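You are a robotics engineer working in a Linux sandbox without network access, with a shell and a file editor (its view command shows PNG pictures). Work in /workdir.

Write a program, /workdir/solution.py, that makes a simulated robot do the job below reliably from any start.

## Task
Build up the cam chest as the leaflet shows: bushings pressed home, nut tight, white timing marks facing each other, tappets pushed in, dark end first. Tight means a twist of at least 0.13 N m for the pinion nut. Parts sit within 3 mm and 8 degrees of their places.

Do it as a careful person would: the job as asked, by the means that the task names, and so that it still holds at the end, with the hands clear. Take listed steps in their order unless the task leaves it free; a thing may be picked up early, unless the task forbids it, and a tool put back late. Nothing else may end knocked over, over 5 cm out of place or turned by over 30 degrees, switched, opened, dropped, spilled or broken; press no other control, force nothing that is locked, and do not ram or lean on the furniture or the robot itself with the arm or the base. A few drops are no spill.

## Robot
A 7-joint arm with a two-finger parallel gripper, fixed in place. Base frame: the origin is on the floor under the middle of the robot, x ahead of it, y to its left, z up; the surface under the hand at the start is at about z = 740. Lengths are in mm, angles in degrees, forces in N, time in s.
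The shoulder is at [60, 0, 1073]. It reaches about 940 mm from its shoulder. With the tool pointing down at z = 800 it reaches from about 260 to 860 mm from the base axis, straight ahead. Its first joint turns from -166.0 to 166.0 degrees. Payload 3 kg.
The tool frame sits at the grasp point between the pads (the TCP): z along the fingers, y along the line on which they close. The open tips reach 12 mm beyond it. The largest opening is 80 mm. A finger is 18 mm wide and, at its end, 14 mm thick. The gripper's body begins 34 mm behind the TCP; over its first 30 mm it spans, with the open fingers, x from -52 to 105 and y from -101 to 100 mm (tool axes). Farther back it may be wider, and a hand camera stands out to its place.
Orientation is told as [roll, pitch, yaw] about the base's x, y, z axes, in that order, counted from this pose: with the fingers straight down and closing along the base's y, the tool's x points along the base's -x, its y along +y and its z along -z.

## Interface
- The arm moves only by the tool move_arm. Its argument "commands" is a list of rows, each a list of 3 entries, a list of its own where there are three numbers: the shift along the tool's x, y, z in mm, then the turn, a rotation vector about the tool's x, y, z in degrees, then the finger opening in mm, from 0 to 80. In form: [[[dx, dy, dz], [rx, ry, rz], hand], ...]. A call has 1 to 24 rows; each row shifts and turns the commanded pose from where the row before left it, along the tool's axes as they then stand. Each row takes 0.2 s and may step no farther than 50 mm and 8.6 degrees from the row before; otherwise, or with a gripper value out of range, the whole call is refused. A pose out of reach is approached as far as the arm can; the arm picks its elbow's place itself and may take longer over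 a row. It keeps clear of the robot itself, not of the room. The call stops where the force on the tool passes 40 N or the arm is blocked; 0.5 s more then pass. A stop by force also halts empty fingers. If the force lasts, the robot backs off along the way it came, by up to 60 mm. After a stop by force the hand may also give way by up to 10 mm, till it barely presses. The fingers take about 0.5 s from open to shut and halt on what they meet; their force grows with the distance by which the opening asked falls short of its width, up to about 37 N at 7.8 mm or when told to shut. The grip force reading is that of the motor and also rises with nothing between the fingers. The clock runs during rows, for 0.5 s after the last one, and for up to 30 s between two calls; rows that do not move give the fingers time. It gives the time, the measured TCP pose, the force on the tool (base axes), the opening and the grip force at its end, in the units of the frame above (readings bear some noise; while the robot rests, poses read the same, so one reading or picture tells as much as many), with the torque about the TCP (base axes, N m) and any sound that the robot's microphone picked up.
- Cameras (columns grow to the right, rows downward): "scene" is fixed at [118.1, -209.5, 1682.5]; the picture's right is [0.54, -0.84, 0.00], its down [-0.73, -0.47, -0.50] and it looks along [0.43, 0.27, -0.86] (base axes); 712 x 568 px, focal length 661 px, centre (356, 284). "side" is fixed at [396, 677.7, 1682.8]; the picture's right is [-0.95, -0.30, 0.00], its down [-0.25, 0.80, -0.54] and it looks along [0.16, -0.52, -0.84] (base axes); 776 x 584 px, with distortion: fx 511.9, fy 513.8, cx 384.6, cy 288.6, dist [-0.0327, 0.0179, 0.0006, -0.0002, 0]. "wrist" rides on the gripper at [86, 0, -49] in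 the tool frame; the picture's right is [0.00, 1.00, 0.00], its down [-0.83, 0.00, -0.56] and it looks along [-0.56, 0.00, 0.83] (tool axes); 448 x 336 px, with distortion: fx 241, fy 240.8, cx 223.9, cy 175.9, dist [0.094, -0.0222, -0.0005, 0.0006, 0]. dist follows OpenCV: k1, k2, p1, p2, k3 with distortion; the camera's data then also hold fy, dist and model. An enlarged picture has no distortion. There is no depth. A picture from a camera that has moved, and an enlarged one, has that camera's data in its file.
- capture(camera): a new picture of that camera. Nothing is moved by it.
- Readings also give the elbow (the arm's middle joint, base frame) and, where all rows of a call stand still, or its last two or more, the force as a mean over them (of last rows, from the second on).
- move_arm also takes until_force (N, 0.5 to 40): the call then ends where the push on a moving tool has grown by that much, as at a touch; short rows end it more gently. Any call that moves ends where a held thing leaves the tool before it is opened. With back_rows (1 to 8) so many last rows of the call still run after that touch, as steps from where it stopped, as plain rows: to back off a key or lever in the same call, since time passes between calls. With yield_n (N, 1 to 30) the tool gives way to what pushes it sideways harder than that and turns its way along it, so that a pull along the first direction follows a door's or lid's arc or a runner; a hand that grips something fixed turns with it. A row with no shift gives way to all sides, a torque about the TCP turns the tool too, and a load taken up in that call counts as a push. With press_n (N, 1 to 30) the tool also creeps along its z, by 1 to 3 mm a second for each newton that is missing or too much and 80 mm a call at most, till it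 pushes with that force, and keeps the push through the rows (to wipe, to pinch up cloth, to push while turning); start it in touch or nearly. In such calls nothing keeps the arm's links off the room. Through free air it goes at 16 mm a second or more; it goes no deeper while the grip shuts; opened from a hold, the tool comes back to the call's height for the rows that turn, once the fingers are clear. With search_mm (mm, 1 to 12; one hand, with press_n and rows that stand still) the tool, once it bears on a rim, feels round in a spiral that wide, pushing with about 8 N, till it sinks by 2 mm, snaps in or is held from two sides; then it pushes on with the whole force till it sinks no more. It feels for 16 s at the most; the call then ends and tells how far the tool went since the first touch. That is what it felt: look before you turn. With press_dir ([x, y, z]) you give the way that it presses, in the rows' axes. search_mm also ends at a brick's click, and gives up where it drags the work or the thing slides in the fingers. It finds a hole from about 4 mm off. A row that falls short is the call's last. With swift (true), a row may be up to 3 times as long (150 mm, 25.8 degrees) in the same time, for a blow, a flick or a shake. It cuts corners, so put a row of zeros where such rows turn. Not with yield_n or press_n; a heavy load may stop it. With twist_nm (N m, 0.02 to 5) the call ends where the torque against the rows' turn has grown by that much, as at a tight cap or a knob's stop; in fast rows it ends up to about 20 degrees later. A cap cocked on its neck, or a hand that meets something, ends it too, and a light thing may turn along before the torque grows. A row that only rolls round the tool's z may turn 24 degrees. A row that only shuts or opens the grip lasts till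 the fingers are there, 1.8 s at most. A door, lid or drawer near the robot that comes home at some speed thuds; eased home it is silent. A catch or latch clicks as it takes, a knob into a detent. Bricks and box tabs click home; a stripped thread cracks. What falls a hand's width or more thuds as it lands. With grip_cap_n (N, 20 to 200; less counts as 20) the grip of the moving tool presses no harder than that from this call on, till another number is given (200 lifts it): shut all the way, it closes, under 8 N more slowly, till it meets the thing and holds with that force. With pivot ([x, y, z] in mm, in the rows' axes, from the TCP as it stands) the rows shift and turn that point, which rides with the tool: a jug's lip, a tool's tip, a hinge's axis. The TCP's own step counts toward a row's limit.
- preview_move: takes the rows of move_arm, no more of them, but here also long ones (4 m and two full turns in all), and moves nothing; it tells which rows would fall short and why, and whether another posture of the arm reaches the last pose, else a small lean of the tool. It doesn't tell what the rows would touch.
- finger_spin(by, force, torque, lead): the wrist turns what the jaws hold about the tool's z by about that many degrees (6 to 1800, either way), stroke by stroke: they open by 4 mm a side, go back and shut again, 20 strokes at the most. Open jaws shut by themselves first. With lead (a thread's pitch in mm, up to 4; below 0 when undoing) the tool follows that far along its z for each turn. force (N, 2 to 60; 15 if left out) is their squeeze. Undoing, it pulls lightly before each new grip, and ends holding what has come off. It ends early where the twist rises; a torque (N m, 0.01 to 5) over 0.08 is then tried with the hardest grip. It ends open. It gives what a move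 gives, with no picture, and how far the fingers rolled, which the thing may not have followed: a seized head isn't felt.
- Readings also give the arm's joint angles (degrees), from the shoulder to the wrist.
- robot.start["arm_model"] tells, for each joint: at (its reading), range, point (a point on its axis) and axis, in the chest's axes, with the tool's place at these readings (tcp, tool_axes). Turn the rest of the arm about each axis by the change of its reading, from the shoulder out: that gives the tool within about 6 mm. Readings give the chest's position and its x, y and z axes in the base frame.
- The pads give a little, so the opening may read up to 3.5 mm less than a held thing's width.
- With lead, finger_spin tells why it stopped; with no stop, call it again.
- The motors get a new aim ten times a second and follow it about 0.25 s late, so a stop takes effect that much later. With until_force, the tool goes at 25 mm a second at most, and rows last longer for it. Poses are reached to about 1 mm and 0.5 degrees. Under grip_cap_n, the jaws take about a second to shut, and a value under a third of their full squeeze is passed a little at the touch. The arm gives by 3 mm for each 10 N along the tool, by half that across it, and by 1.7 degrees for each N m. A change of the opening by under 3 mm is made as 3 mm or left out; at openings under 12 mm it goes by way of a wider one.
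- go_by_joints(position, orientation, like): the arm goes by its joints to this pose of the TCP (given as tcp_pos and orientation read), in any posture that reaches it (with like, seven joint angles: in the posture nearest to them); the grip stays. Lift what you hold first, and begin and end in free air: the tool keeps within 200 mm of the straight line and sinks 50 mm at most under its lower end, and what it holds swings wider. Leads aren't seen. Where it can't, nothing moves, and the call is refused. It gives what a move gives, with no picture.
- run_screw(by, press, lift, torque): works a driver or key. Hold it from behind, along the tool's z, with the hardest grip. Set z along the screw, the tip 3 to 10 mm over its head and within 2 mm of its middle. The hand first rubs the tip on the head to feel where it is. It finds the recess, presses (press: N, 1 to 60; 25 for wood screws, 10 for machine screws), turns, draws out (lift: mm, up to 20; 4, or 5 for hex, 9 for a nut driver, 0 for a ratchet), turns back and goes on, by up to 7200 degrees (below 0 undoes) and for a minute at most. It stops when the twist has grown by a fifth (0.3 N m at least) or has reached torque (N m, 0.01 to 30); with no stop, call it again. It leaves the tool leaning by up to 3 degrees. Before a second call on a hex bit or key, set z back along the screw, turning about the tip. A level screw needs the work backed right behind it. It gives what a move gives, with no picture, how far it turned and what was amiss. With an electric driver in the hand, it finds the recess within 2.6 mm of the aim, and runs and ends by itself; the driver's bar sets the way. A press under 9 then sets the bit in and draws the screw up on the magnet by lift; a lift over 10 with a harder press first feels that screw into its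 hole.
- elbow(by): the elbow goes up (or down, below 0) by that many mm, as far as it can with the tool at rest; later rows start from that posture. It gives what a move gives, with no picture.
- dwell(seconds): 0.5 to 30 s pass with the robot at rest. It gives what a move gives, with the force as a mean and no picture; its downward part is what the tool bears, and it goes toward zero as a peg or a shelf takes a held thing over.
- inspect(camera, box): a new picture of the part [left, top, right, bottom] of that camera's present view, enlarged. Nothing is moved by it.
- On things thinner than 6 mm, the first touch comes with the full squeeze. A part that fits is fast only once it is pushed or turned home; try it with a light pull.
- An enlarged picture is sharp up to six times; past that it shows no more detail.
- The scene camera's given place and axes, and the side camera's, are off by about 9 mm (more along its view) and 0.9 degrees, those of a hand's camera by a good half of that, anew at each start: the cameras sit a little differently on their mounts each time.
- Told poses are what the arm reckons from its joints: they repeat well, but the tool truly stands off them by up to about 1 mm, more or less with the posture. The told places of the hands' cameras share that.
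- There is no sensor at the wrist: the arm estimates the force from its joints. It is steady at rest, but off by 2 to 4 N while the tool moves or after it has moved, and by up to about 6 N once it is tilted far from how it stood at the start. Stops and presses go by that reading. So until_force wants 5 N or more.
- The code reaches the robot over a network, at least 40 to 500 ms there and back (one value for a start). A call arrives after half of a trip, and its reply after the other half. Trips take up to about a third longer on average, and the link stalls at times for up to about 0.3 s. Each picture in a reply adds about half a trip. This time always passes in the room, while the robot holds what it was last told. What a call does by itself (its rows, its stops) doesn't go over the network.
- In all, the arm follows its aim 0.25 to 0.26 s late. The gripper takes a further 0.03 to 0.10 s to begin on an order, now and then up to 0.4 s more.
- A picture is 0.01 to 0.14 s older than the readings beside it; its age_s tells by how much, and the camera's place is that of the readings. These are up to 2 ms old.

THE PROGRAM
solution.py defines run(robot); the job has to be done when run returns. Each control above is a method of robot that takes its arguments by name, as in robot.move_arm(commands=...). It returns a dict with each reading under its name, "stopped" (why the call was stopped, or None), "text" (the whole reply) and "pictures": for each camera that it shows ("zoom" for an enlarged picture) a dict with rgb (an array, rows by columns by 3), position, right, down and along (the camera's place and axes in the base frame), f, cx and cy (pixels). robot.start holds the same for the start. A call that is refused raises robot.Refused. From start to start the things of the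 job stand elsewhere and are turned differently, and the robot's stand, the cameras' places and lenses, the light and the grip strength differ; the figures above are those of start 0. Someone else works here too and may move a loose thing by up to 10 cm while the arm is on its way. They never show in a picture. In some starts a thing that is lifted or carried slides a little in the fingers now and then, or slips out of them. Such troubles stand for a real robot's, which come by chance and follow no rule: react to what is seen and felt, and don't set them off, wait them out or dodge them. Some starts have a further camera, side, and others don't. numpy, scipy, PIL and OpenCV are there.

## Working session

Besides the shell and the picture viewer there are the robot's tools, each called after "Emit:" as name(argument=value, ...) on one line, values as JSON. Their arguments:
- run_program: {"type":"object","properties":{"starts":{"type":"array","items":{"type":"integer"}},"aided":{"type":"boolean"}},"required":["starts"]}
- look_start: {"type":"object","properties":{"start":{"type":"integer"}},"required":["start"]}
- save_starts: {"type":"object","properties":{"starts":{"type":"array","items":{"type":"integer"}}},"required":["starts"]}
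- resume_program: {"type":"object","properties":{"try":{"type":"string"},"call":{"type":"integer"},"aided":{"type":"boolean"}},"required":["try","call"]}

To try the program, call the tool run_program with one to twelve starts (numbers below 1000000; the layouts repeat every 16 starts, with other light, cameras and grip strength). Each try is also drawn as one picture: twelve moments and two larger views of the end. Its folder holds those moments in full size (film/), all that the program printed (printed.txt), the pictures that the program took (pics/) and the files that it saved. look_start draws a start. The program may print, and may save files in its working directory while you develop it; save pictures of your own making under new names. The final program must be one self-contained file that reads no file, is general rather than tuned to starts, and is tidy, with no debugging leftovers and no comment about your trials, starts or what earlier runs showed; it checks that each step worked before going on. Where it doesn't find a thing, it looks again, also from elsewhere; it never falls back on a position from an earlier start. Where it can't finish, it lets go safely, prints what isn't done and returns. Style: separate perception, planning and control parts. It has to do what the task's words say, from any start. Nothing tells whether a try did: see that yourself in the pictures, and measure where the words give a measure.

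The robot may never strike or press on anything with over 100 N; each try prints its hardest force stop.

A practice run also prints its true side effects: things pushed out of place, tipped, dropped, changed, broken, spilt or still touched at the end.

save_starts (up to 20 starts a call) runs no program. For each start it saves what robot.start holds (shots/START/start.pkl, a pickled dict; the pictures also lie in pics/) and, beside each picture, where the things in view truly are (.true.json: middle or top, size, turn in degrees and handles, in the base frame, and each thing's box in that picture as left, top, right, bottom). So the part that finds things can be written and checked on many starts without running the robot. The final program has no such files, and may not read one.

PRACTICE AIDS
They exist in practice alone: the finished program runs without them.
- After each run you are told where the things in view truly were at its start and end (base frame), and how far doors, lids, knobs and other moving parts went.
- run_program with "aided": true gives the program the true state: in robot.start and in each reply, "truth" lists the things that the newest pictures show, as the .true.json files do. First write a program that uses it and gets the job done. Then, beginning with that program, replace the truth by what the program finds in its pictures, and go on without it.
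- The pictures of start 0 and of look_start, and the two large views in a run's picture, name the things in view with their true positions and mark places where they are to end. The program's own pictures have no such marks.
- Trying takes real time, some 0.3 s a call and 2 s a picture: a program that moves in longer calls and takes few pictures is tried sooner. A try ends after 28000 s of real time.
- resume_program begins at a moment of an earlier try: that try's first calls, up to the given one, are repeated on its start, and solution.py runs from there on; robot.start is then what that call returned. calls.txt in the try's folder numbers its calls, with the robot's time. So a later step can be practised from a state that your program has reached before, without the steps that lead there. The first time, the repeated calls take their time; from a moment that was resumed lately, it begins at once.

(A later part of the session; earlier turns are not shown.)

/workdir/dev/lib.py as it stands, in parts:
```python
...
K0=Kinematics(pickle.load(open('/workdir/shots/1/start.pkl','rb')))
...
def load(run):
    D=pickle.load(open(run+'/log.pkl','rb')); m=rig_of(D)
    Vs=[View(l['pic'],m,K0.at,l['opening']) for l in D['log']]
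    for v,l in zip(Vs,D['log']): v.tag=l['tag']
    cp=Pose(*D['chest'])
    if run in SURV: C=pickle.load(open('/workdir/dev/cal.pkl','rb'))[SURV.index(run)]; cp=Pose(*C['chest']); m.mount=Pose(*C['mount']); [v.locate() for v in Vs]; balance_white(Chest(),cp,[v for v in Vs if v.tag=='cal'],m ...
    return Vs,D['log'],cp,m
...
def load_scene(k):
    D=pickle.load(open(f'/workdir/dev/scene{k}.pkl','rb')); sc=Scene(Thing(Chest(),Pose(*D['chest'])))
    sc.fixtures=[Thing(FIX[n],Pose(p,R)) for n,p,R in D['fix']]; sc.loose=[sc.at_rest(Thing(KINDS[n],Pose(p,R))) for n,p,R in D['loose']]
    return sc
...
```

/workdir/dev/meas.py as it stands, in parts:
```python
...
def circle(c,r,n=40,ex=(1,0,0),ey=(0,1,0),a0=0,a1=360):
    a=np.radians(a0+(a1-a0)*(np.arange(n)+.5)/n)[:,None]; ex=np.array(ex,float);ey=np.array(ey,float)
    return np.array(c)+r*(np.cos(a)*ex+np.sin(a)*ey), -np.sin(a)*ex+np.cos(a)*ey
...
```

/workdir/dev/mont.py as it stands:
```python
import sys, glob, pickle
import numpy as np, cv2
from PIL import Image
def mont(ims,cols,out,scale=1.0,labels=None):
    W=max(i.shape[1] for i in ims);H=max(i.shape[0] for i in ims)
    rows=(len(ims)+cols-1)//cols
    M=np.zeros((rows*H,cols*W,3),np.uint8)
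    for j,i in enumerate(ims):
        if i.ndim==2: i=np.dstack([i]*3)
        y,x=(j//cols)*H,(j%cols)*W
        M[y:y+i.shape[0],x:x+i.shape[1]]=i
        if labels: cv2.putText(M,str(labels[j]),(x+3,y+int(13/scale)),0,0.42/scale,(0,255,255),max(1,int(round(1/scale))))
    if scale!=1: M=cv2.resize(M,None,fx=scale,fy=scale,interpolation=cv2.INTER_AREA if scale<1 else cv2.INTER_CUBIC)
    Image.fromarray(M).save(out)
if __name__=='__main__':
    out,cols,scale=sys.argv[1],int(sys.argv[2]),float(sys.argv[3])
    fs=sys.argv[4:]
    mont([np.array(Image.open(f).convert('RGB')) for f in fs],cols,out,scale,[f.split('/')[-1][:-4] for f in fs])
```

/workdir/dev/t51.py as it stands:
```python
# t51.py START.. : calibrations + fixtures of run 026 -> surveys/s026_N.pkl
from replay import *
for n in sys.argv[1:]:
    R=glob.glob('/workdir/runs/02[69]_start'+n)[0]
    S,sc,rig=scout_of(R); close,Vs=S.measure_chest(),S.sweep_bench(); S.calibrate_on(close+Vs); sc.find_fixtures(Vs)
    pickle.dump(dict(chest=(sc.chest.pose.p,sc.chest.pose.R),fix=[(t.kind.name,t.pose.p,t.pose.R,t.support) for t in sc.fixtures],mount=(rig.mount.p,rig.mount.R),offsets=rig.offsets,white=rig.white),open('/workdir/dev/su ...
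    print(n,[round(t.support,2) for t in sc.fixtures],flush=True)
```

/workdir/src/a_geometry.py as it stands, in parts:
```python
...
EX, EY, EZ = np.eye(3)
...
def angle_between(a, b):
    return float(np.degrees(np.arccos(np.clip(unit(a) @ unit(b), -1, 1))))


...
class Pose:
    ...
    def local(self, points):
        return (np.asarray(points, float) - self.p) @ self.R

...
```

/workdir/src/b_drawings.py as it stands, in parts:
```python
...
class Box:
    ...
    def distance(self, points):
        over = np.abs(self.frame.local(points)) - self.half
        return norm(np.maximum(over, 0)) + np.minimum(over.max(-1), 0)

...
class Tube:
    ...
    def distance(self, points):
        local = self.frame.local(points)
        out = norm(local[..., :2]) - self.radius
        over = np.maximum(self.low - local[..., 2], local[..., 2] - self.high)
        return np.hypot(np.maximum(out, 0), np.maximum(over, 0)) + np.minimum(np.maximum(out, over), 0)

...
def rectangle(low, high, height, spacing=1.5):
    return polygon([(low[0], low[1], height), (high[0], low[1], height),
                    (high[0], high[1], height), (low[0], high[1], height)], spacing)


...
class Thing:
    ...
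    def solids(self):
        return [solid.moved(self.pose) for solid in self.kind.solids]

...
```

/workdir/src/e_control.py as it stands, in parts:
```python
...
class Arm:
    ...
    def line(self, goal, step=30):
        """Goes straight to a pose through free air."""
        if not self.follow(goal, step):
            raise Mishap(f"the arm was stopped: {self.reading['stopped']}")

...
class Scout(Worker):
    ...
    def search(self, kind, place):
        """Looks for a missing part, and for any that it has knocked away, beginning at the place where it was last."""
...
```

```bash
cd /workdir; grep -l "left the tool" runs/*/out.txt | wc -l; f=$(grep -l "left the tool" runs/027*/out.txt | head -1); echo $f; grep -n -B8 -A14 "left the tool" $f | cut -c1-220 | head -70; ls runs/033_start2035; head -5 runs/033_start2035/calls.txt | cut -c1-300
```

```text
38
runs/027_start120/out.txt
105-    #170 287s pick  [388.01 340.7  790.93] e [-0.4  0.8 -0.3] F [1.3, 0.7, 2.2] op 32.7 0.1  
106-  refit bushing [95] d [ 0.41  0.28 -0.  ] [-0.  0. -0.] sup 0.76
107-  refit bushing [94, 95] d [0.03 0.32 0.13] [ 0. -0.  0.] sup 0.79
108-    #172 291s pick/feel [7] [387.8  340.4  763.23] e [-0.6  0.1 -0.1] F [1.4, 0.9, 2.1] op 32.7 0.0  
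109-    #173 292s pick/set_opening  [388.2  339.9  763.34] e [-0.1 -0.4 -0. ] F [2.3, 0.9, 1.1] op 24.3 41.5  
110-    #174 294s pick  [388.11 339.9  784.73] e [-0.2 -0.3 -0.6] F [2.6, 0.2, -0.1] op 24.3 41.0  
111-    #175 295s slide_in/offer/carry  [388.14 339.71 835.01] e [-0.1 -0.4  0.4] F [1.1, 1.1, -0.7] op 24.3 41.0  
112-  inhand bushing 96 at [-1.6 -0.   8.3] d [-1.6 -0.   0.3] [-0.   0.2  0. ] sup 0.63 | free [-1.6 -0.   0.3] [-0.   0.2  0. ] 0.72 14
113:    #177 298s slide_in/offer/carry/travel  [457.73 274.59 840.4 ] e [-121.7  331.9  -24.2] F [5.8, -5.9, 0.6] op 0.0 31.7  the held thing left the tool; the commanded pose is now the measured one
114:green bushing: the arm was stopped: the held thing left the tool; the commanded pose is now the measured one
115-    #178 299s back_out  [453.73 280.49 840.5 ] e [-4.   5.9  0.1] F [2.7, 0.1, 1.4] op 0.0 31.3  
116-    #179 301s back_out/set_opening  [453.73 280.49 840.5 ] e [-3.   4.4  0.1] F [2.8, 0.0, 1.4] op 6.1 0.0  
117-    #180 302s back_out  [453.84 280.69 864.8 ] e [-2.1  3.5  0.3] F [3.3, 1.4, 0.4] op 6.1 0.0  
118-    #181 304s back_out/rise  [452.89 280.41 939.58] e [-2.6  2.4 -0.1] F [1.2, 2.2, 0.0] op 6.1 0.0  
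119-    #182 305s search/look_round/set_opening  [453.19 280.61 939.38] e [-1.6  2.  -0.2] F [1.2, 2.3, 0.1] op 80.2 0.0  
120-    #183 312s search/look_round/travel  [509.46 284.45 917.66] e [ 0.  -0.2  0. ] F [0.0, 0.9, 0.9] op 80.2 0.0  
121-    #185 319s search/look_round/travel  [406.18 302.36 917.59] e [ 0.8 -0.1 -0.1] F [1.3, -0.1, 0.5] op 80.2 0.0  
122-    #187 324s search/look_round/travel  [459.98 225.12 917.79] e [-0.1 -0.1  0.1] F [1.2, 0.1, 1.0] op 80.2 0.0  
123-  stock [97] 3 r0 2s bush(-148,321,12 t75 0.68) | doubt
124-  plan bush(-148,321,12 t75 0.68) 1s lee6 ('bushing', 'picktilt 19', 'lean 75', 'bite 2.5', ('stage', array([-192.,  374.,    5.]), 0))
125-    #189 331s pick/travel  [428.1  305.67 939.8 ] e [-0.1 -0.3  0.2] F [2.2, 0.0, -0.2] op 80.2 0.1  
126-    #190 333s pick/set_opening  [428.2  305.57 939.8 ] e [ 0.  -0.3  0.1] F [2.1, 0.0, -0.2] op 33.1 0.1  
127-  refit bushing [100] d [ 0.13  0.24 -0.04] [-0.1 -0.3  0.3] sup 0.75
128-    #192 336s pick  [428.72 306.13 788.63] e [0.5 0.2 0.1] F [0.2, 0.0, 1.0] op 33.1 0.1  
129-  refit bushing [101] d [-0.12  0.51  0.05] [0.1 0.4 0.1] sup 0.76
130-  refit bushing [100, 101] d [ 0.25  0.22 -0.02] [-0.  -0.1  0.1] sup 0.77
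131-    #194 339s pick/feel [7] [426.11 297.32 761.94] e [-0.4  0.2 -0.2] F [1.1, -0.1, 1.7] op 33.1 0.0  
132-    #195 341s pick/set_opening  [426.11 297.42 762.04] e [-0.3  0.3 -0. ] F [1.2, -0.2, 1.8] op 23.9 41.0  
133-    #196 342s pick  [426.42 297.53 783.24] e [ 0.1  0.3 -0.8] F [1.0, 0.3, 1.1] op 23.9 40.9  
134:    #197 344s put_down/carry  [426.05 297.34 834.33] e [-0.3  0.1 -0.3] F [2.7, 0.5, 0.6] op 0.0 29.9 stopped in row 2=the held thing left the tool; the commanded pose is now the measured one  
135:green bushing: the arm was stopped: stopped in row 2: the held thing left the tool; the commanded pose is now the measured one
136-    #198 345s back_out  [426.05 297.44 834.03] e [-0.   0.1 -0.3] F [2.7, 0.5, 0.5] op 0.0 30.2  
137-    #199 346s back_out/set_opening  [426.05 297.44 834.03] e [-0.   0.1 -0.2] F [2.6, 0.4, 0.5] op 6.1 0.1  
138-    #200 348s back_out  [425.96 297.45 858.92] e [-0.1  0.1  0.7] F [0.7, -0.4, 1.9] op 6.1 0.0  
139-    #201 350s back_out/rise  [426.   296.87 940.3 ] e [-0.  -0.5  0.7] F [0.4, 0.1, 1.3] op 6.1 0.0  
140-    #202 351s search/look_round/set_opening  [426.1  296.87 940.1 ] e [ 0.1 -0.4  0.3] F [0.6, 0.1, 1.9] op 79.4 0.0  
141-    #203 357s search/look_round/travel  [485.37 300.32 918.17] e [ 0.2 -0.4  0.5] F [1.6, 1.3, 1.1] op 79.4 0.1  
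142-    #205 364s search/look_round/travel  [380.59 312.94 917.39] e [ 0.3 -0.2 -0.2] F [1.1, -0.4, -1.2] op 79.4 0.1  
143-    #207 369s search/look_round/travel  [439.48 238.8  917.9 ] e [ 0.6 -0.   0.3] F [2.4, 0.7, 1.4] op 79.4 0.1  
144-  stock [102] 3 r0 2s bush(-206,311,12 t74 0.64) | doubt
145-  plan bush(-206,311,12 t74 0.64) 2s lee6 ('bushing', 'picktilt 19', 'lean 75', 'bite 2.5', ('stage', array([-192.,  374.,    5.]), 0))
146-    #209 376s pick/travel  [375.12 295.63 939.91] e [-0.6  0.1  0.3] F [1.3, 1.2, 1.7] op 79.4 0.1  
147-    #210 377s pick/set_opening  [375.42 295.33 939.71] e [-0.2 -0.3  0. ] F [1.3, 1.3, 1.8] op 32.3 0.1  
148-  refit bushing [105] d [0.58 0.11 0.01] [ 0.  -0.1 -0.3] sup 0.73
149-    #212 380s pick  [375.54 295.08 787.66] e [-0.2 -0.5 -0.9] F [1.8, 1.1, 3.2] op 32.3 0.1  
--
549-    #580 1264s pick/gauge/set_opening  [ 607.53 -264.03  796.55] e [ 0.  -0.2 -0. ] F [2.1, 1.9, 2.3] op 17.5 0.1  
550-    #581 1265s pick/gauge  [ 607.52 -264.23  775.66] e [-0.2 -0.5  0.4] F [2.5, 0.9, 1.5] op 17.5 0.0  
551-    #582 1269s pick/gauge/feel [6] [ 608.12 -264.43  771.06] e [ 0.4 -0.7  5.8] F [1.5, -0.5, 1.9] op 17.5 0.3 stopped in row 12=the force on the tool chang  
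552-    #583 1270s pick/gauge  [ 607.72 -264.63  775.06] e [-0.  -0.9 -0. ] F [1.1, 1.7, 2.3] op 17.5 0.0  
553-    #584 1271s pick/gauge/set_opening  [ 607.72 -264.63  774.96] e [-0.  -0.7 -0.1] F [1.5, 2.7, 1.7] op 31.5 0.0  
554-    #585 1273s pick/feel [7] [ 608.12 -263.63  768.86] e [ 0.4  0.1 -0.2] F [1.8, 1.5, 0.7] op 31.5 0.0  
555-    #586 1274s pick/set_opening  [ 607.82 -263.83  768.96] e [-0.  -0.1 -0.1] F [1.0, 0.2, 0.0] op 24.7 41.0  
556-    #587 1276s pick  [ 608.03 -263.93  791.45] e [ 0.2 -0.2  0.5] F [2.0, 0.7, 0.8] op 24.7 40.8  
557:    #588 1278s slide_in/offer/carry  [ 607.86 -263.15  858.74] e [-0.   0.6 -5.9] F [1.9, 1.4, 0.9] op 0.0 32.7 stopped in row 3=the held thing left the tool; the commanded pose is now the measured one  
558:yellow shim: the arm was stopped: stopped in row 3: the held thing left the tool; the commanded pose is now the measured one
559-    #589 1279s back_out  [ 607.96 -263.25  859.14] e [ 0.1 -0.1  0.4] F [1.8, 1.4, 0.5] op 0.0 31.6  
560-    #590 1280s back_out/set_opening  [ 607.86 -263.15  859.04] e [-0.   0.   0.2] F [1.7, 1.4, 0.6] op 6.1 0.0  
561-    #591 1282s back_out  [ 607.87 -263.16  882.64] e [-0.   0.  -0.3] F [0.9, 2.6, 0.4] op 6.1 0.0  
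562-    #592 1283s back_out/rise  [ 607.59 -262.98  939.63] e [-0.3  0.2 -0. ] F [2.3, 1.5, 1.6] op 6.1 0.1  
563-    #593 1285s search/look_round/set_opening  [ 607.69 -262.98  939.53] e [-0.1  0.1 -0.1] F [2.1, 1.6, 1.8] op 79.4 0.1  
564-    #594 1286s search/look_round/travel  [ 612.02 -317.76  917.02] e [-0.  -0.2 -0.6] F [0.7, 2.4, 0.5] op 79.4 0.1  
565-    #596 1292s search/look_round/travel  [ 604.35 -208.79  918.04] e [ 0.6 -0.1  0.4] F [1.3, 0.0, 2.0] op 79.4 0.2  
566-    #598 1297s search/look_round/travel  [ 553.69 -267.38  917.55] e [ 0.2 -0.1 -0.1] F [1.4, 1.2, 0.7] op 79.4 0.0  
567-  refit shim [211, 212, 213] d [ 0.33 -0.09 -0.06] [-0.  0.  0.] sup 0.73
568-  stock [211] 3 r0 1s shim(32,-233,17 t0 0.77) | doubt
569-  plan shim(32,-233,17 t0 0.77) 1s lee6 ('shim', 'picktilt 0', 'lean 0', 'bite 0.5', 'final')
570-    #600 1308s pick/travel  [ 611.69 -262.58  939.52] e [-0.1  0.8 -0.1] F [1.1, 1.7, 0.8] op 79.4 0.1  
571-    #601 1309s pick/set_opening  [ 611.39 -263.18  939.72] e [-0.3  0.   0.1] F [1.5, 2.1, 1.0] op 31.9 0.0  
572-  refit shim [214] d [-0.3   0.01 -0.07] [-0.  0. -0.] sup 0.89
calls.txt
film
film.png
pics
printed.txt
solution.py
1 1.5 s go_by_joints
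2 1.7 s inspect
3 3.7 s go_by_joints
4 4.0 s inspect
5 4.3 s inspect
```

```bash
cd /workdir; cat > dev/t63.py <<'EOF'
import re,glob,numpy as np,collections
rows=[]
for f in sorted(glob.glob('runs/0[12]*/out.txt')+glob.glob('runs/032*/out.txt')):
    L=open(f).read().split('\n')
    cal=[l for l in L if l.startswith('  cal ')]
    if not cal: continue
    m=re.match(r'  cal \[(.*?)\] yaw (\S+)',cal[-1]); cp=np.array(m[1].split(),float); yaw=np.radians(float(m[2]))
    R=np.array([[np.cos(yaw),-np.sin(yaw),0],[np.sin(yaw),np.cos(yaw),0],[0,0,1]])
    kind=None; closed=None; plan=None
    for i,l in enumerate(L):
        if l.startswith('  plan '):
            m=re.search(r"\('([a-z ]+)'",l); kind=m and m[1]; plan=l
        m=re.match(r'    #(\d+) (\d+)s (\S+) .*?\[\s*(-?[\d.]+)\s+(-?[\d.]+)\s+(-?[\d.]+)\s*\] e .* op (\S+)',l)
        if not m: continue
        if m[3]=='pick/set_opening' : closed=int(m[2]); pickp=(np.array([m[4],m[5],m[6]],float)-cp)@R
        if 'left the tool' in l:
            p=(np.array([m[4],m[5],m[6]],float)-cp)@R
            found=None; nlooks=0
            for l2 in L[i+1:]:
                if l2.startswith('  plan ') or l2.startswith('STEP'): break
                if l2.startswith('  stock'):
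                    nlooks+=1
                    mm=re.search(kind[:4]+r'\((-?\d+),(-?\d+),(-?\d+) t(\d+)',l2.split('|')[0])
                    if mm: found=np.array(mm.groups(),float); break
            rows.append((f.split('/')[1],kind,int(m[2])-closed,m[3].split('/')[-1],pickp,p,found,nlooks,re.search(r'lean (-?\d+)',plan)[1],'final' in plan))
print(len(rows))
for k in ('bushing','worm','pinion','nut','gear','shim','tappet'):
    rs=[r for r in rows if k in r[1]]
    d=[np.hypot(*(r[6][:2]-r[5][:2])) for r in rs if r[6] is not None]
    print(k,len(rs),'found',len(d),np.round(sorted(d)).astype(int).tolist())
for r in rows:
    if 'gear' in r[1] or r[6] is None or np.hypot(*(r[6][:2]-r[5][:2]))>90:
        print(r[0],r[1],'%ds'%r[2],r[3],'pick',r[4].round(),'at',r[5].round(),'->',r[6],r[7],'lean',r[8],r[9])
EOF
python3 dev/t63.py
```

```text
19
bushing 8 found 8 [1, 1, 2, 6, 17, 31, 33, 55]
worm 1 found 1 [5]
pinion 3 found 3 [1, 1, 5]
nut 1 found 1 [23]
gear 4 found 4 [2, 6, 27, 374]
shim 2 found 2 [2, 4]
tappet 0 found 0 []
025_start103 green cam gear 5s travel pick [ 36. 171.  71.] at [ 25.  33. 189.] -> [155. 383.  30. 136.] 4 lean 0 True
025_start103 green cam gear 3s carry pick [-199.  283.   16.] at [-199.  283.  106.] -> [-197.  256.   24.   59.] 1 lean -90 False
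025_start93 yellow cam gear 6s travel pick [192. 276.  66.] at [181. 233. 139.] -> [181. 239.  36.   0.] 1 lean 0 True
025_start93 green cam gear 2s pick pick [-161.  447.   65.] at [-162.  446.   87.] -> [-161.  445.   36.    0.] 1 lean 0 True
```

```bash
cd /workdir; grep -c "left the tool" runs/*/out.txt | grep -v ":0" | tr '\n' ' '; f=runs/016_start$(ls runs | grep ^016 | head -1 | sed 's/.*start//')/out.txt; f=$(grep -l "left the tool" runs/017*/out.txt | head -1); grep -n "cal " $f | cut -c1-200; grep -n -B3 -A1 "left the tool" $f | cut -c1-220 | head; echo; for d in runs/026* runs/029* runs/033*; do echo $d $(grep -c "left the tool\|slipped" $d/printed.txt); done | tr '\n' ' '
```

```text
runs/011_start1/out.txt:16 runs/011_start12/out.txt:26 runs/011_start3/out.txt:2 runs/011_start6/out.txt:2 runs/013_start0/out.txt:5 runs/013_start15/out.txt:1 runs/013_start2/out.txt:1 runs/013_start5/out.txt:2 runs/014_start10/out.txt:1 runs/014_start7/out.txt:6 runs/015_start38/out.txt:1 runs/015_start45/out.txt:1 runs/016_start48/out.txt:4 runs/016_start49/out.txt:3 runs/016_start50/out.txt:12 runs/016_start53/out.txt:5 runs/016_start56/out.txt:6 runs/016_start57/out.txt:6 runs/016_start58/out.txt:2 runs/017_start71/out.txt:4 runs/017_start73/out.txt:6 runs/017_start75/out.txt:2 runs/019_start73/out.txt:2 runs/020_start76/out.txt:2 runs/020_start80/out.txt:6 runs/020_start82/out.txt:4 runs/020_start83/out.txt:2 runs/020_start86/out.txt:4 runs/020_start87/out.txt:2 runs/021_start90/out.txt:2 runs/021_start92/out.txt:2 runs/021_start93/out.txt:4 runs/025_start103/out.txt:6 runs/025_start93/out.txt:8 runs/025_start96/out.txt:2 runs/027_start120/out.txt:6 runs/027_start121/out.txt:2 runs/027_start127/out.txt:6 170-  refit worm [106, 107] d [-0.26  0.37 -0.44] [-0.  0. -0.] sup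 0.67
171-    #230 330s pick/feel [7] [ 813.8 -140.5  768.8] e [ 0.2 -0.6 -0.5] F [-1.9, -2.3, -0.2] op 33.1 0.1  
172-    #231 331s pick/set_opening  [ 813.8 -140.5  768.8] e [ 0.2 -0.5 -0.4] F [-1.8, -2.3, -0.2] op 26.4 34.1  
173:    #232 333s pick  [ 813.7 -140.2  790.9] e [ 0.  -0.  -0.2] F [-0.8, -1.9, -1.8] op 0.0 25.9 stopped in row 4=the held thing left the tool; the commanded pose is now the measured one  
174:worm: the arm was stopped: stopped in row 4: the held thing left the tool; the commanded pose is now the measured one
175-    #233 334s back_out  [ 813.9 -140.2  791.1] e [0.2 0.  0.2] F [-0.7, -1.8, -1.9] op 0.0 25.8  
--
220-    #274 406s pick/feel [7] [721.6 -30.6 754.3] e [-0.1 -0.4  0.3] F [-1.2, -2.7, -2.3] op 38.3 0.0  
221-    #275 407s pick/set_opening  [721.5 -30.6 754.3] e [-0.2 -0.3  0.2] F [-1.3, -2.8, -2.2] op 30.4 34.3  
222-    #276 408s pick  [722.2 -30.6 775.8] e [ 0.6 -0.2 -0.3] F [-1.9, -2.3, -2.7] op 31.3 0.0  

runs/026_start2000 3 runs/026_start2001 0 runs/026_start2002 3 runs/026_start2003 1 runs/026_start2004 1 runs/026_start2005 0 runs/026_start2006 0 runs/026_start2007 0 runs/026_start2008 0 runs/026_start2009 0 runs/026_start2010 0 runs/026_start2011 0 runs/029_start2012 1 runs/029_start2013 3 runs/029_start2014 3 runs/029_start2015 0 runs/029_start2016 0 runs/029_start2017 0 runs/029_start2018 2 runs/029_start2019 0 runs/029_start2020 0 runs/029_start2021 4 runs/029_start2022 0 runs/029_start2023 0 runs/033_start2024 2 runs/033_start2025 0 runs/033_start2026 6 runs/033_start2027 0 runs/033_start2028 1 runs/033_start2029 0 runs/033_start2030 0 runs/033_start2031 0 runs/033_start2032 0 runs/033_start2033 3 runs/033_start2034 2 runs/033_start2035 2 
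```

```bash
cd /workdir; f=runs/017_start73; ls $f; grep -v "^    #" $f/out.txt | head -12 | cut -c1-200; f=runs/020_start80;  ls $f; grep -v "^    #" $f/out.txt | head -8 | cut -c1-200; cat runs/033_start2035/printed.txt runs/033_start2033/printed.txt
```

```text
calls.txt
film.png
out.txt
ov
printed.txt
solution.py
  stock [19] 56 r0 80s gree(154,272,36 t0 0.58) blue(-175,223,36 t0 0.63) bush(-11,423,10 t0 0.59) bush(42,453,10 t0 0.57) bush(117,374,18 t0 0.56) bush(212,432,10 t0 0.55) worm(-150,-112,15 t0 0.62) 
STEP red bushing cpu 139
  plan bush(-11,423,10 t0 0.59) 2s lee6 ('bushing', 'picktilt 0', 'lean 0', 'bite 4.0', 'final')
  refit bushing [75] d [-0.19 -0.04  0.03] [ 0.  0. -0.] sup 0.70
  refit bushing [76] d [-0.47 -0.14  0.  ] [ 0. -0.  0.] sup 0.61
  refit bushing [75, 76] d [-0.35  0.05  0.  ] [0. 0. 0.] sup 0.66
  inhand bushing 77 at [0.  0.  8.1] d [-0.   0.  -0.1] [-0.   0.2  0. ] sup 0.69 | free [-0.3  0.   0.2] [-0.   0.1  0. ] 0.69 14
  inhand bushing 78 at [-0.   0.1  8.2] d [-0.  0.  0.] [-0.  -0.1  0. ] sup 0.66 | free [-0.3  0.   0.2] [-0.  -0.1  0. ] 0.66 14
  inhand bushing 79 at [-0.   0.1  8. ] d [ 0.   0.  -0.2] [0.  0.1 0. ] sup 0.72 | free [-0.1  0.  -0.1] [ 0.  -1.1  0. ] 0.71 14
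  HOME True bushing [80] [-0.02  0.   -0.48] [-0.  -0.1 -0. ] 0.87
STEP yellow bushing cpu 143
  plan bush(42,453,10 t0 0.57) 2s lee6 ('bushing', 'picktilt 0', 'lean 0', 'bite 4.0', 'final')
calls.txt
film.png
out.txt
ov
printed.txt
solution.py
  stock [19] 56 r0 80s yell(-106,86,36 t0 0.59) red (15,207,41 t0 0.61) gree(99,301,36 t0 0.57) bush(234,395,10 t0 0.66) bush(-186,359,10 t0 0.65) bush(6,489,10 t0 0.59) worm(213,-241,15 t0 0.65) nut(
STEP red bushing cpu 140
  plan bush(-186,359,10 t0 0.65) 2s lee6 ('bushing', 'picktilt 0', 'lean 0', 'bite 4.0', 'final')
  refit bushing [75] d [-0.3   0.22  0.  ] [-0.  0. -0.] sup 0.81
  refit bushing [76] d [-0.33  0.21 -0.  ] [-0. -0. -0.] sup 0.69
  refit bushing [75, 76] d [-0.27  0.21 -0.  ] [-0. -0. -0.] sup 0.80
  inhand bushing 77 at [ 0.2 -0.1  7.7] d [-0.1 -0.1 -0.4] [-0.   0.4  0. ] sup 0.66 | free [-0.8 -0.   0.1] [ 0.   0.1 -0. ] 0.69 14
  inhand bushing 78 at [ 0.1 -0.1  7.7] d [-0.1 -0.   0. ] [-0.   0.1  0. ] sup 0.70 | free [-0.6 -0.   0.4] [-0.  -0.2  0. ] 0.72 14
pinion: the arm was stopped: the held thing left the tool; the commanded pose is now the measured one
yellow cam gear: the arm was stopped: stopped in row 3: the held thing left the tool; the commanded pose is now the measured one
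Stopped, as no yellow cam gear can be found. Not done: yellow cam gear, red cam gear, green cam gear, blue cam gear, red shim, yellow shim, green shim, blue shim, red tappet, yellow tappet, green tappet, blue tappet.
pinion: the arm was stopped: stopped in row 3: the held thing left the tool; the commanded pose is now the measured one
pinion: the pinion isn't where it was
yellow cam gear: the arm was stopped: the held thing left the tool; the commanded pose is now the measured one
red shim: the arm was stopped: the held thing left the tool; the commanded pose is now the measured one
Stopped, as no shim can be found. Not done: blue shim, red tappet, yellow tappet, green tappet, blue tappet.
```

```bash
cd /workdir; python3 - <<'EOF'
s=open('dev/t63.py').read()
s=s.replace("""    cal=[l for l in L if l.startswith('  cal ')]
    if not cal: continue
    m=re.match(r'  cal \\[(.*?)\\] yaw (\\S+)',cal[-1]); cp=np.array(m[1].split(),float); yaw=np.radians(float(m[2]))
""","""    A,B=[],[]; cur=None
    for l in L:
        if l.startswith('  plan '):
            m=re.match(r'  plan [a-z ]+\\((-?\\d+),(-?\\d+),(-?\\d+) t0',l); cur=m and np.array(m.groups(),float)
        m=re.match(r'    #(\\d+) (\\d+)s pick/feel .*?\\[\\s*(-?[\\d.]+)\\s+(-?[\\d.]+)\\s+(-?[\\d.]+)\\s*\\] e ',l)
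        if m and cur is not None: A.append(cur[0]+1j*cur[1]); B.append(float(m[3])+1j*float(m[4])); cur=None
    if len(A)<3: continue
    A,B=np.array(A),np.array(B); yaw=np.angle(((B-B.mean())*np.conj(A-A.mean())).sum()); c=B.mean()-A.mean()*np.exp(1j*yaw); cp=np.array([c.real,c.imag,740])
""")
open('dev/t63.py','w').write(s)
EOF
python3 dev/t63.py
```

```text
83
bushing 28 found 28 [0, 0, 1, 1, 1, 1, 2, 2, 2, 4, 4, 7, 13, 17, 26, 31, 33, 33, 40, 44, 44, 48, 54, 55, 57, 59, 85, 91]
worm 4 found 4 [1, 2, 6, 231]
pinion 9 found 9 [0, 1, 1, 2, 4, 7, 11, 12, 47]
nut 1 found 1 [23]
gear 9 found 9 [1, 7, 19, 27, 42, 63, 78, 170, 374]
shim 32 found 32 [0, 0, 0, 0, 0, 0, 0, 0, 0, 0, 0, 1, 1, 1, 1, 1, 1, 1, 1, 1, 1, 1, 1, 1, 1, 2, 2, 2, 4, 7, 9, 31]
tappet 0 found 0 []
011_start6 red cam gear 3s rise pick [ 79. 137.  59.] at [ 79. 138. 158.] -> [ 47. 165.  32.  39.] 1 lean 0 True
014_start7 blue cam gear 3s rise pick [206. 361.  68.] at [205. 361. 200.] -> [149. 390.  24.  59.] 2 lean 20 True
016_start48 worm 4s offer pick [ 214. -242.   28.] at [ 213. -242.  200.] -> [  87. -435.   44.   95.] 17 lean 0 True
016_start56 bushing 6s travel pick [-204.  366.   16.] at [-199.  363.   98.] -> [-284.  396.   10.  180.] 1 lean -135 False
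017_start73 red cam gear 3s carry pick [ 60. 155.  59.] at [ 60. 154. 140.] -> [201. 248.  30. 135.] 8 lean 30 True
020_start80 blue cam gear 3s carry pick [-147.  230.   39.] at [-147.  230.  189.] -> [-212.  273.   24.   59.] 3 lean 0 True
020_start86 red cam gear 2s pick pick [ 79. 139.  57.] at [ 79. 139.  80.] -> [ 69. 156.  33.  35.] 1 lean 0 True
025_start103 green cam gear 5s travel pick [ 36. 170.  72.] at [ 25.  32. 189.] -> [155. 383.  30. 136.] 4 lean 0 True
025_start103 green cam gear 3s carry pick [-198.  283.   16.] at [-198.  283.  106.] -> [-197.  256.   24.   59.] 1 lean -90 False
025_start93 yellow cam gear 6s travel pick [192. 275.  65.] at [181. 232. 138.] -> [181. 239.  36.   0.] 1 lean 0 True
025_start93 green cam gear 2s pick pick [-161.  446.   65.] at [-161.  446.   87.] -> [-161.  445.   36.    0.] 1 lean 0 True
```

```bash
cd /workdir; cat dev/t43.py; sed -n 1,200p dev/lib.py | cut -c1-200 | head -90
```

```text
# collect dry-planned moves -> moves{L}.pkl
from lib import *
K=Kinematics(pickle.load(open('/workdir/shots/1/start.pkl','rb')))
def _th(t): return (t.kind.name,t.pose.p,t.pose.R,t.support)
def _sc(s): return dict(chest=(s.chest.pose.p,s.chest.pose.R),fix=[_th(t) for t in s.fixtures],loose=[_th(t) for t in s.loose],fitted=[_th(t) for t in s.fitted])
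for k in map(int,sys.argv[1:]):
    sc=load_scene(k); P=Planner(K,sc); cp=sc.chest.pose; out=[]; t=time.time()
    for st in leaflet_steps(cp):
        for i in range(5):
            mv=P.plan(st)
            if not mv: print('FAIL',k,st.name); break
            sc.forget(mv.part)
            if isinstance(mv,Drag): sc.loose.append(Thing(mv.part.kind,mv.part.pose.shifted(mv.way[-1]))); print('DRAG',k,st.name); continue
            goal=st.mouth(mv.target) if mv.final else mv.target
            out.append(dict(step=st.name,scene=_sc(sc),part=_th(mv.part),tool=(mv.tool.p,mv.tool.R),goal=(goal.p,goal.R),width=mv.grip.width,final=mv.final))
            if mv.final: break
            sc.loose.append(Thing(mv.part.kind,settled(mv.part.kind,mv.target,mv.tilt)))
        sc.fitted.append(Thing(st.kind,st.home))
    pickle.dump(out,open(f'moves{k}.pkl','wb')); print(k,len(out),round(time.time()-t),flush=True)
import glob,pickle,time,json,sys,os
for f in sorted(glob.glob('/workdir/src/[a-z]*.py')): exec(compile(open(f).read(),f,'exec'))
from mont import mont
np.set_printoptions(suppress=True,precision=2,linewidth=160)
K0=Kinematics(pickle.load(open('/workdir/shots/1/start.pkl','rb')))
def rig_of(D):
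    m=Rig(K0); m.mount=Pose(*D['mount']); m.white=D.get('white',m.white); m.offsets=D.get('offsets',m.offsets); m.told_camera=Pose(*D['told']) if 'told' in D else m.told_camera; return m
def view_of(l,m):
    p,R=l['told']; return View(dict(rgb=cv2.imdecode(l['jpg'],1),position=p,right=R[:,0],down=R[:,1],along=R[:,2],f=l['f'],cx=l['centre'][0]+.5,cy=l['centre'][1]+.5),m,l.get('q',K0.at),l['opening'])
SURV=sorted(glob.glob('/workdir/runs/00[678]_start*'),key=lambda r:int(r.split('start')[1])%16)
def load(run):
    D=pickle.load(open(run+'/log.pkl','rb')); m=rig_of(D)
    Vs=[View(l['pic'],m,K0.at,l['opening']) for l in D['log']]
    for v,l in zip(Vs,D['log']): v.tag=l['tag']
    cp=Pose(*D['chest'])
    if run in SURV: C=pickle.load(open('/workdir/dev/cal.pkl','rb'))[SURV.index(run)]; cp=Pose(*C['chest']); m.mount=Pose(*C['mount']); [v.locate() for v in Vs]; balance_white(Chest(),cp,[v for v in V
    return Vs,D['log'],cp,m
def mosaic(Vs,cp,z,res,X=(-330,400),Y=(-560,600)):
    xs=np.arange(X[1],X[0],-res); ys=np.arange(Y[1],Y[0],-res)
    P=cp@np.stack([*np.meshgrid(xs,ys,indexing='ij'),np.full((len(xs),len(ys)),z)],-1)
    out=np.zeros(P.shape,np.uint8); best=np.full(P.shape[:2],1e9)
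    for v in Vs:
        uv=v.project(P); d=norm((P-v.camera.p)[...,:2]); l=v.camera.local(P)
        ok=v.shows(uv)&(d<best)&~((l[...,1]/l[...,2]>.3)&(np.abs(l[...,0]/l[...,2])>.27))
        im=cv2.remap(v.rgb,uv.astype(np.float32),None,cv2.INTER_LINEAR); out[ok]=im[ok]; best[ok]=d[ok]
    return out
def overlay(v,things,k=1,crop=None,col=(0,255,255)):
    im=cv2.resize(v.rgb,None,fx=k,fy=k,interpolation=cv2.INTER_CUBIC)
    for t in things:
        for u,w in ((v.trace(t.kind,t.pose)[1]+.5)*k-.5).round().astype(int): im[w,u]=col
    if crop:
        c=((v.project(things[0].middle)+.5)*k).astype(int); im=cv2.getRectSubPix(im,(crop,crop),(float(c[0])+.5,float(c[1])+.5))
    return im
KINDS={k.name:k for k in [*GEARS.values(),BUSHING,WORM,PINION,NUT,SHIM,TAPPET]}
FIX={f.name:f for f in [LEAFLET,*TRAYS]}
def load_scene(k):
    D=pickle.load(open(f'/workdir/dev/scene{k}.pkl','rb')); sc=Scene(Thing(Chest(),Pose(*D['chest'])))
    sc.fixtures=[Thing(FIX[n],Pose(p,R)) for n,p,R in D['fix']]; sc.loose=[sc.at_rest(Thing(KINDS[n],Pose(p,R))) for n,p,R in D['loose']]
    return sc
def load_run(run):
    D=pickle.load(open(sorted(glob.glob(f"/workdir/runs/{run}*"),key=len)[0]+'/log.pkl','rb')); m=rig_of(D); Vs=[]
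    for i,l in enumerate(D['log']):
        v=view_of(l,m); v.n=i; v.call=l['call']; Vs.append(v)
    return Vs,D['ev']
def th(t): return Thing({**KINDS,**FIX}[t[0]],Pose(t[1],t[2]),t[3])
def scn(D):
    sc=Scene(Thing(Chest(),Pose(*D['chest']))); sc.fixtures,sc.loose,sc.fitted=([th(t) for t in D[k]] for k in('fix','loose','fitted')); return sc
def clean_run(n):
    """scene (fixtures only), view(k) for a clean run whose calibration t51.py has saved"""
    R=glob.glob('/workdir/runs/0*_start%s'%n)[0]; D=pickle.load(open('/workdir/dev/surveys/s026_%s.pkl'%n,'rb')); rig=rig_of(D)
    sc=Scene(Thing(Chest(),Pose(*D['chest']))); sc.fixtures=[Thing(FIX[a],Pose(p,r)) for a,p,r,s in D['fix']]
    def view(k,op=80):
        f='%s/pics/%03d_zoom.json'%(R,k); pic=dict(json.load(open(f)),rgb=cv2.imread(f[:-4]+'png')[...,::-1].copy())
        q=K0.solve(View(pic,rig,K0.at,op).told@USUAL_CAMERA.inverse()); return View(pic,rig,K0.at if q is None else q,op)
    return sc,view
def dsc(sc,p): return '%s(%.0f,%.0f,%.0f t%d %.2f)'%(p.kind.name[:4],*sc.chest.pose.local(p.middle),angle_between(p.pose.axis,EZ),p.support)
```

View /workdir/runs/033_start2035/film.png

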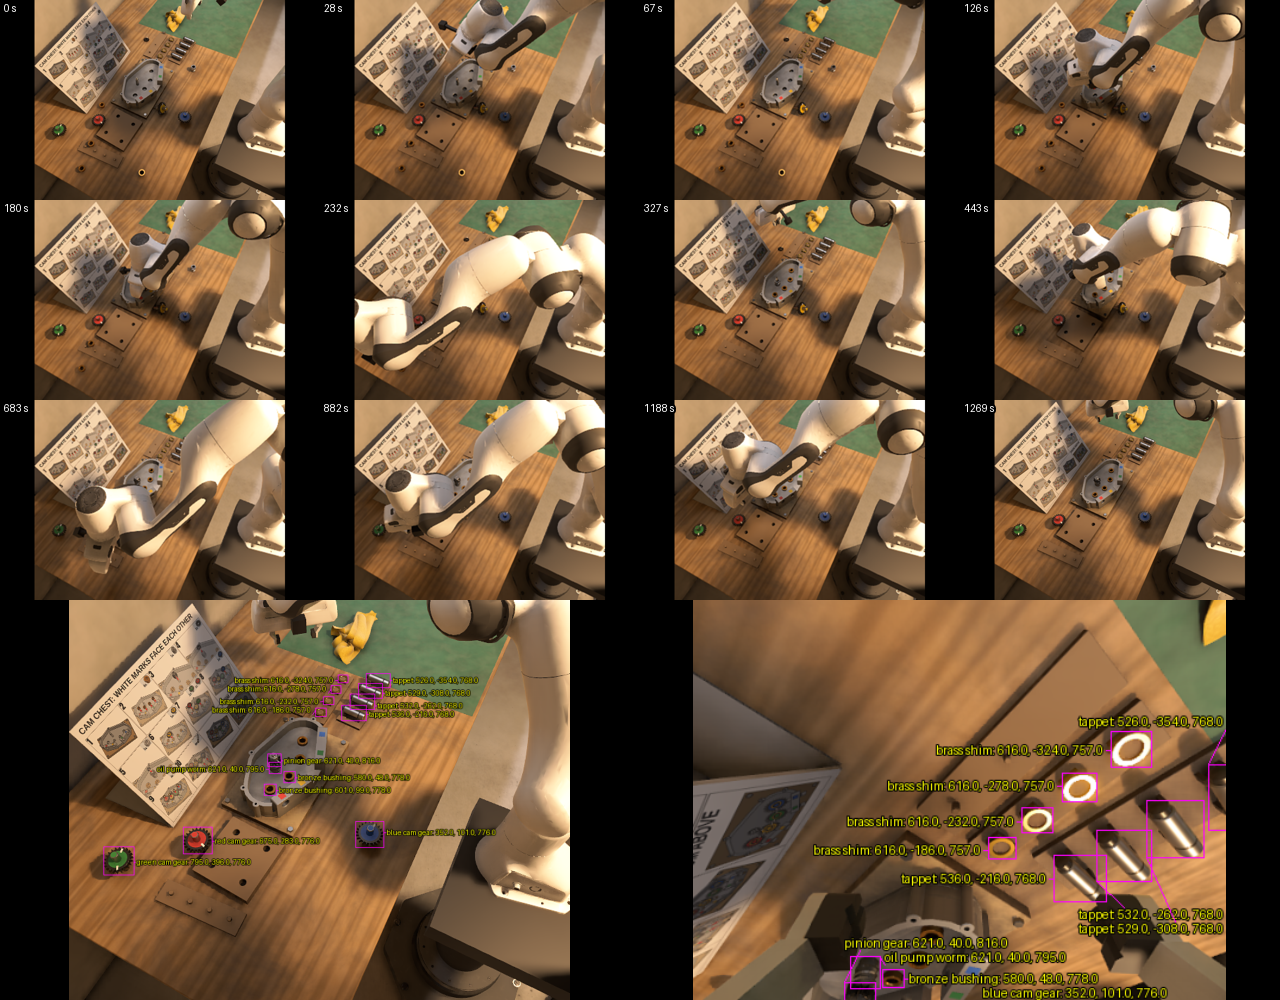

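```bash
cd /workdir/dev; cat > t64.py <<'EOF'
from lib import *
tiles=[]
for k in range(16):
    M=pickle.load(open(f'moves{k}.pkl','rb')); sc=load_scene(k); cp=sc.chest.pose
    print(k,len(M),'yaw %.0f'%cp.yaw,cp.p.round(),[(m['step'][:11],m['part'][0][:4],int(angle_between(m['part'][2][:,2],EZ)),cp.local(m['goal'][0]).round().astype(int)[:2].tolist(),int(angle_between(m['goal'][1][:,2],EZ))) for m in M if not m['final']])
    xs=np.arange(350,-320,-2.5); ys=np.arange(560,-560,-2.5)
    P=cp@np.stack([*np.meshgrid(xs,ys,indexing='ij'),np.full((len(xs),len(ys)),5.)],-1).reshape(-1,3)
    d=np.min([s.distance(P+up*EZ) for s in sc.solids() for up in (0,15,38)],0).reshape(len(xs),len(ys))
    im=np.dstack([np.clip(d*2+60,0,255)*(d>0)]*3).astype(np.uint8)
    px=lambda p:(int((560-p[1])/2.5),int((350-p[0])/2.5))
    cv2.rectangle(im,px((330,530)),px((-280,-520)),(0,160,0),1)
    cv2.circle(im,px(cp.local(K0.shoulder)),int(520/2.5),(0,0,255),1)
    for m in M:
        if not m['final']:
            a,b=cp.local(m['part'][1]),cp.local(m['goal'][0]); cv2.line(im,px(a),px(b),(255,0,0),1); cv2.circle(im,px(b),5,(255,0,0),-1)
    cv2.putText(im,str(k),(5,20),0,.7,(255,0,255),2); tiles.append(im)
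cv2.imwrite('/tmp/maps.png',np.vstack([np.hstack(tiles[i:i+4]) for i in range(0,16,4)])[...,::-1])
EOF
python3 t64.py
```

```text
0 22 yaw -0 [580.  70. 740.] [('green bushi', 'bush', 75, [-166, 412], 25), ('blue bushin', 'gree', 0, [-170, 410], 0), ('blue bushin', 'bush', 0, [-170, -110], 0)]
1 20 yaw -0 [580.  20. 740.] [('pinion', 'pini', 0, [-170, 250], 0)]
2 21 yaw -0 [580.  70. 740.] [('blue bushin', 'bush', 0, [-170, 410], 0), ('pinion', 'pini', 0, [-170, 410], 0)]
3 20 yaw -0 [580.  19. 740.] [('yellow cam ', 'yell', 59, [-143, 446], 59)]
4 20 yaw -45 [ 390. -431.  739.] [('blue bushin', 'bush', 75, [-190, 392], 10)]
5 21 yaw -0 [ 581. -130.  740.] [('blue bushin', 'bush', 0, [-150, 390], 0), ('nut', 'nut', 0, [-190, -330], 0)]
6 20 yaw -45 [ 353. -466.  740.] [('worm', 'worm', 0, [-170, -330], 0)]
7 21 yaw -0 [580.  70. 740.] [('blue bushin', 'bush', 0, [-170, 310], 0), ('nut', 'nut', 0, [-170, 310], 0)]
8 22 yaw 0 [580. -30. 740.] [('green bushi', 'bush', 0, [-190, 370], 0), ('blue bushin', 'bush', 0, [-190, 370], 0), ('nut', 'nut', 0, [-190, -330], 0)]
9 20 yaw -0 [ 580. -130.  740.] [('nut', 'nut', 0, [-170, -290], 0)]
10 19 yaw 0 [580. -29. 740.] []
11 23 yaw -0 [580.  20. 740.] [('blue bushin', 'bush', 0, [-170, 410], 0), ('worm', 'worm', 90, [-162, 423], 90), ('worm', 'worm', 90, [-171, 411], 5), ('pinion', 'pini', 0, [-170, 410], 0)]
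12 20 yaw -0 [580. -80. 740.] [('nut', 'nut', 0, [-190, -330], 0)]
13 22 yaw -0 [580. -31. 740.] [('blue bushin', 'bush', 0, [-130, -330], 0), ('pinion', 'pini', 0, [-170, -330], 0), ('nut', 'nut', 0, [-170, -330], 0)]
14 21 yaw 0 [581.  71. 740.] [('pinion', 'pini', 0, [-190, 430], 0), ('nut', 'nut', 0, [-190, 430], 0)]
15 22 yaw -0 [580. -30. 740.] [('blue bushin', 'bush', 180, [-178, 295], 104), ('blue bushin', 'bush', 78, [-172, 287], 17), ('worm', 'worm', 89, [-172, 193], 14)]
```

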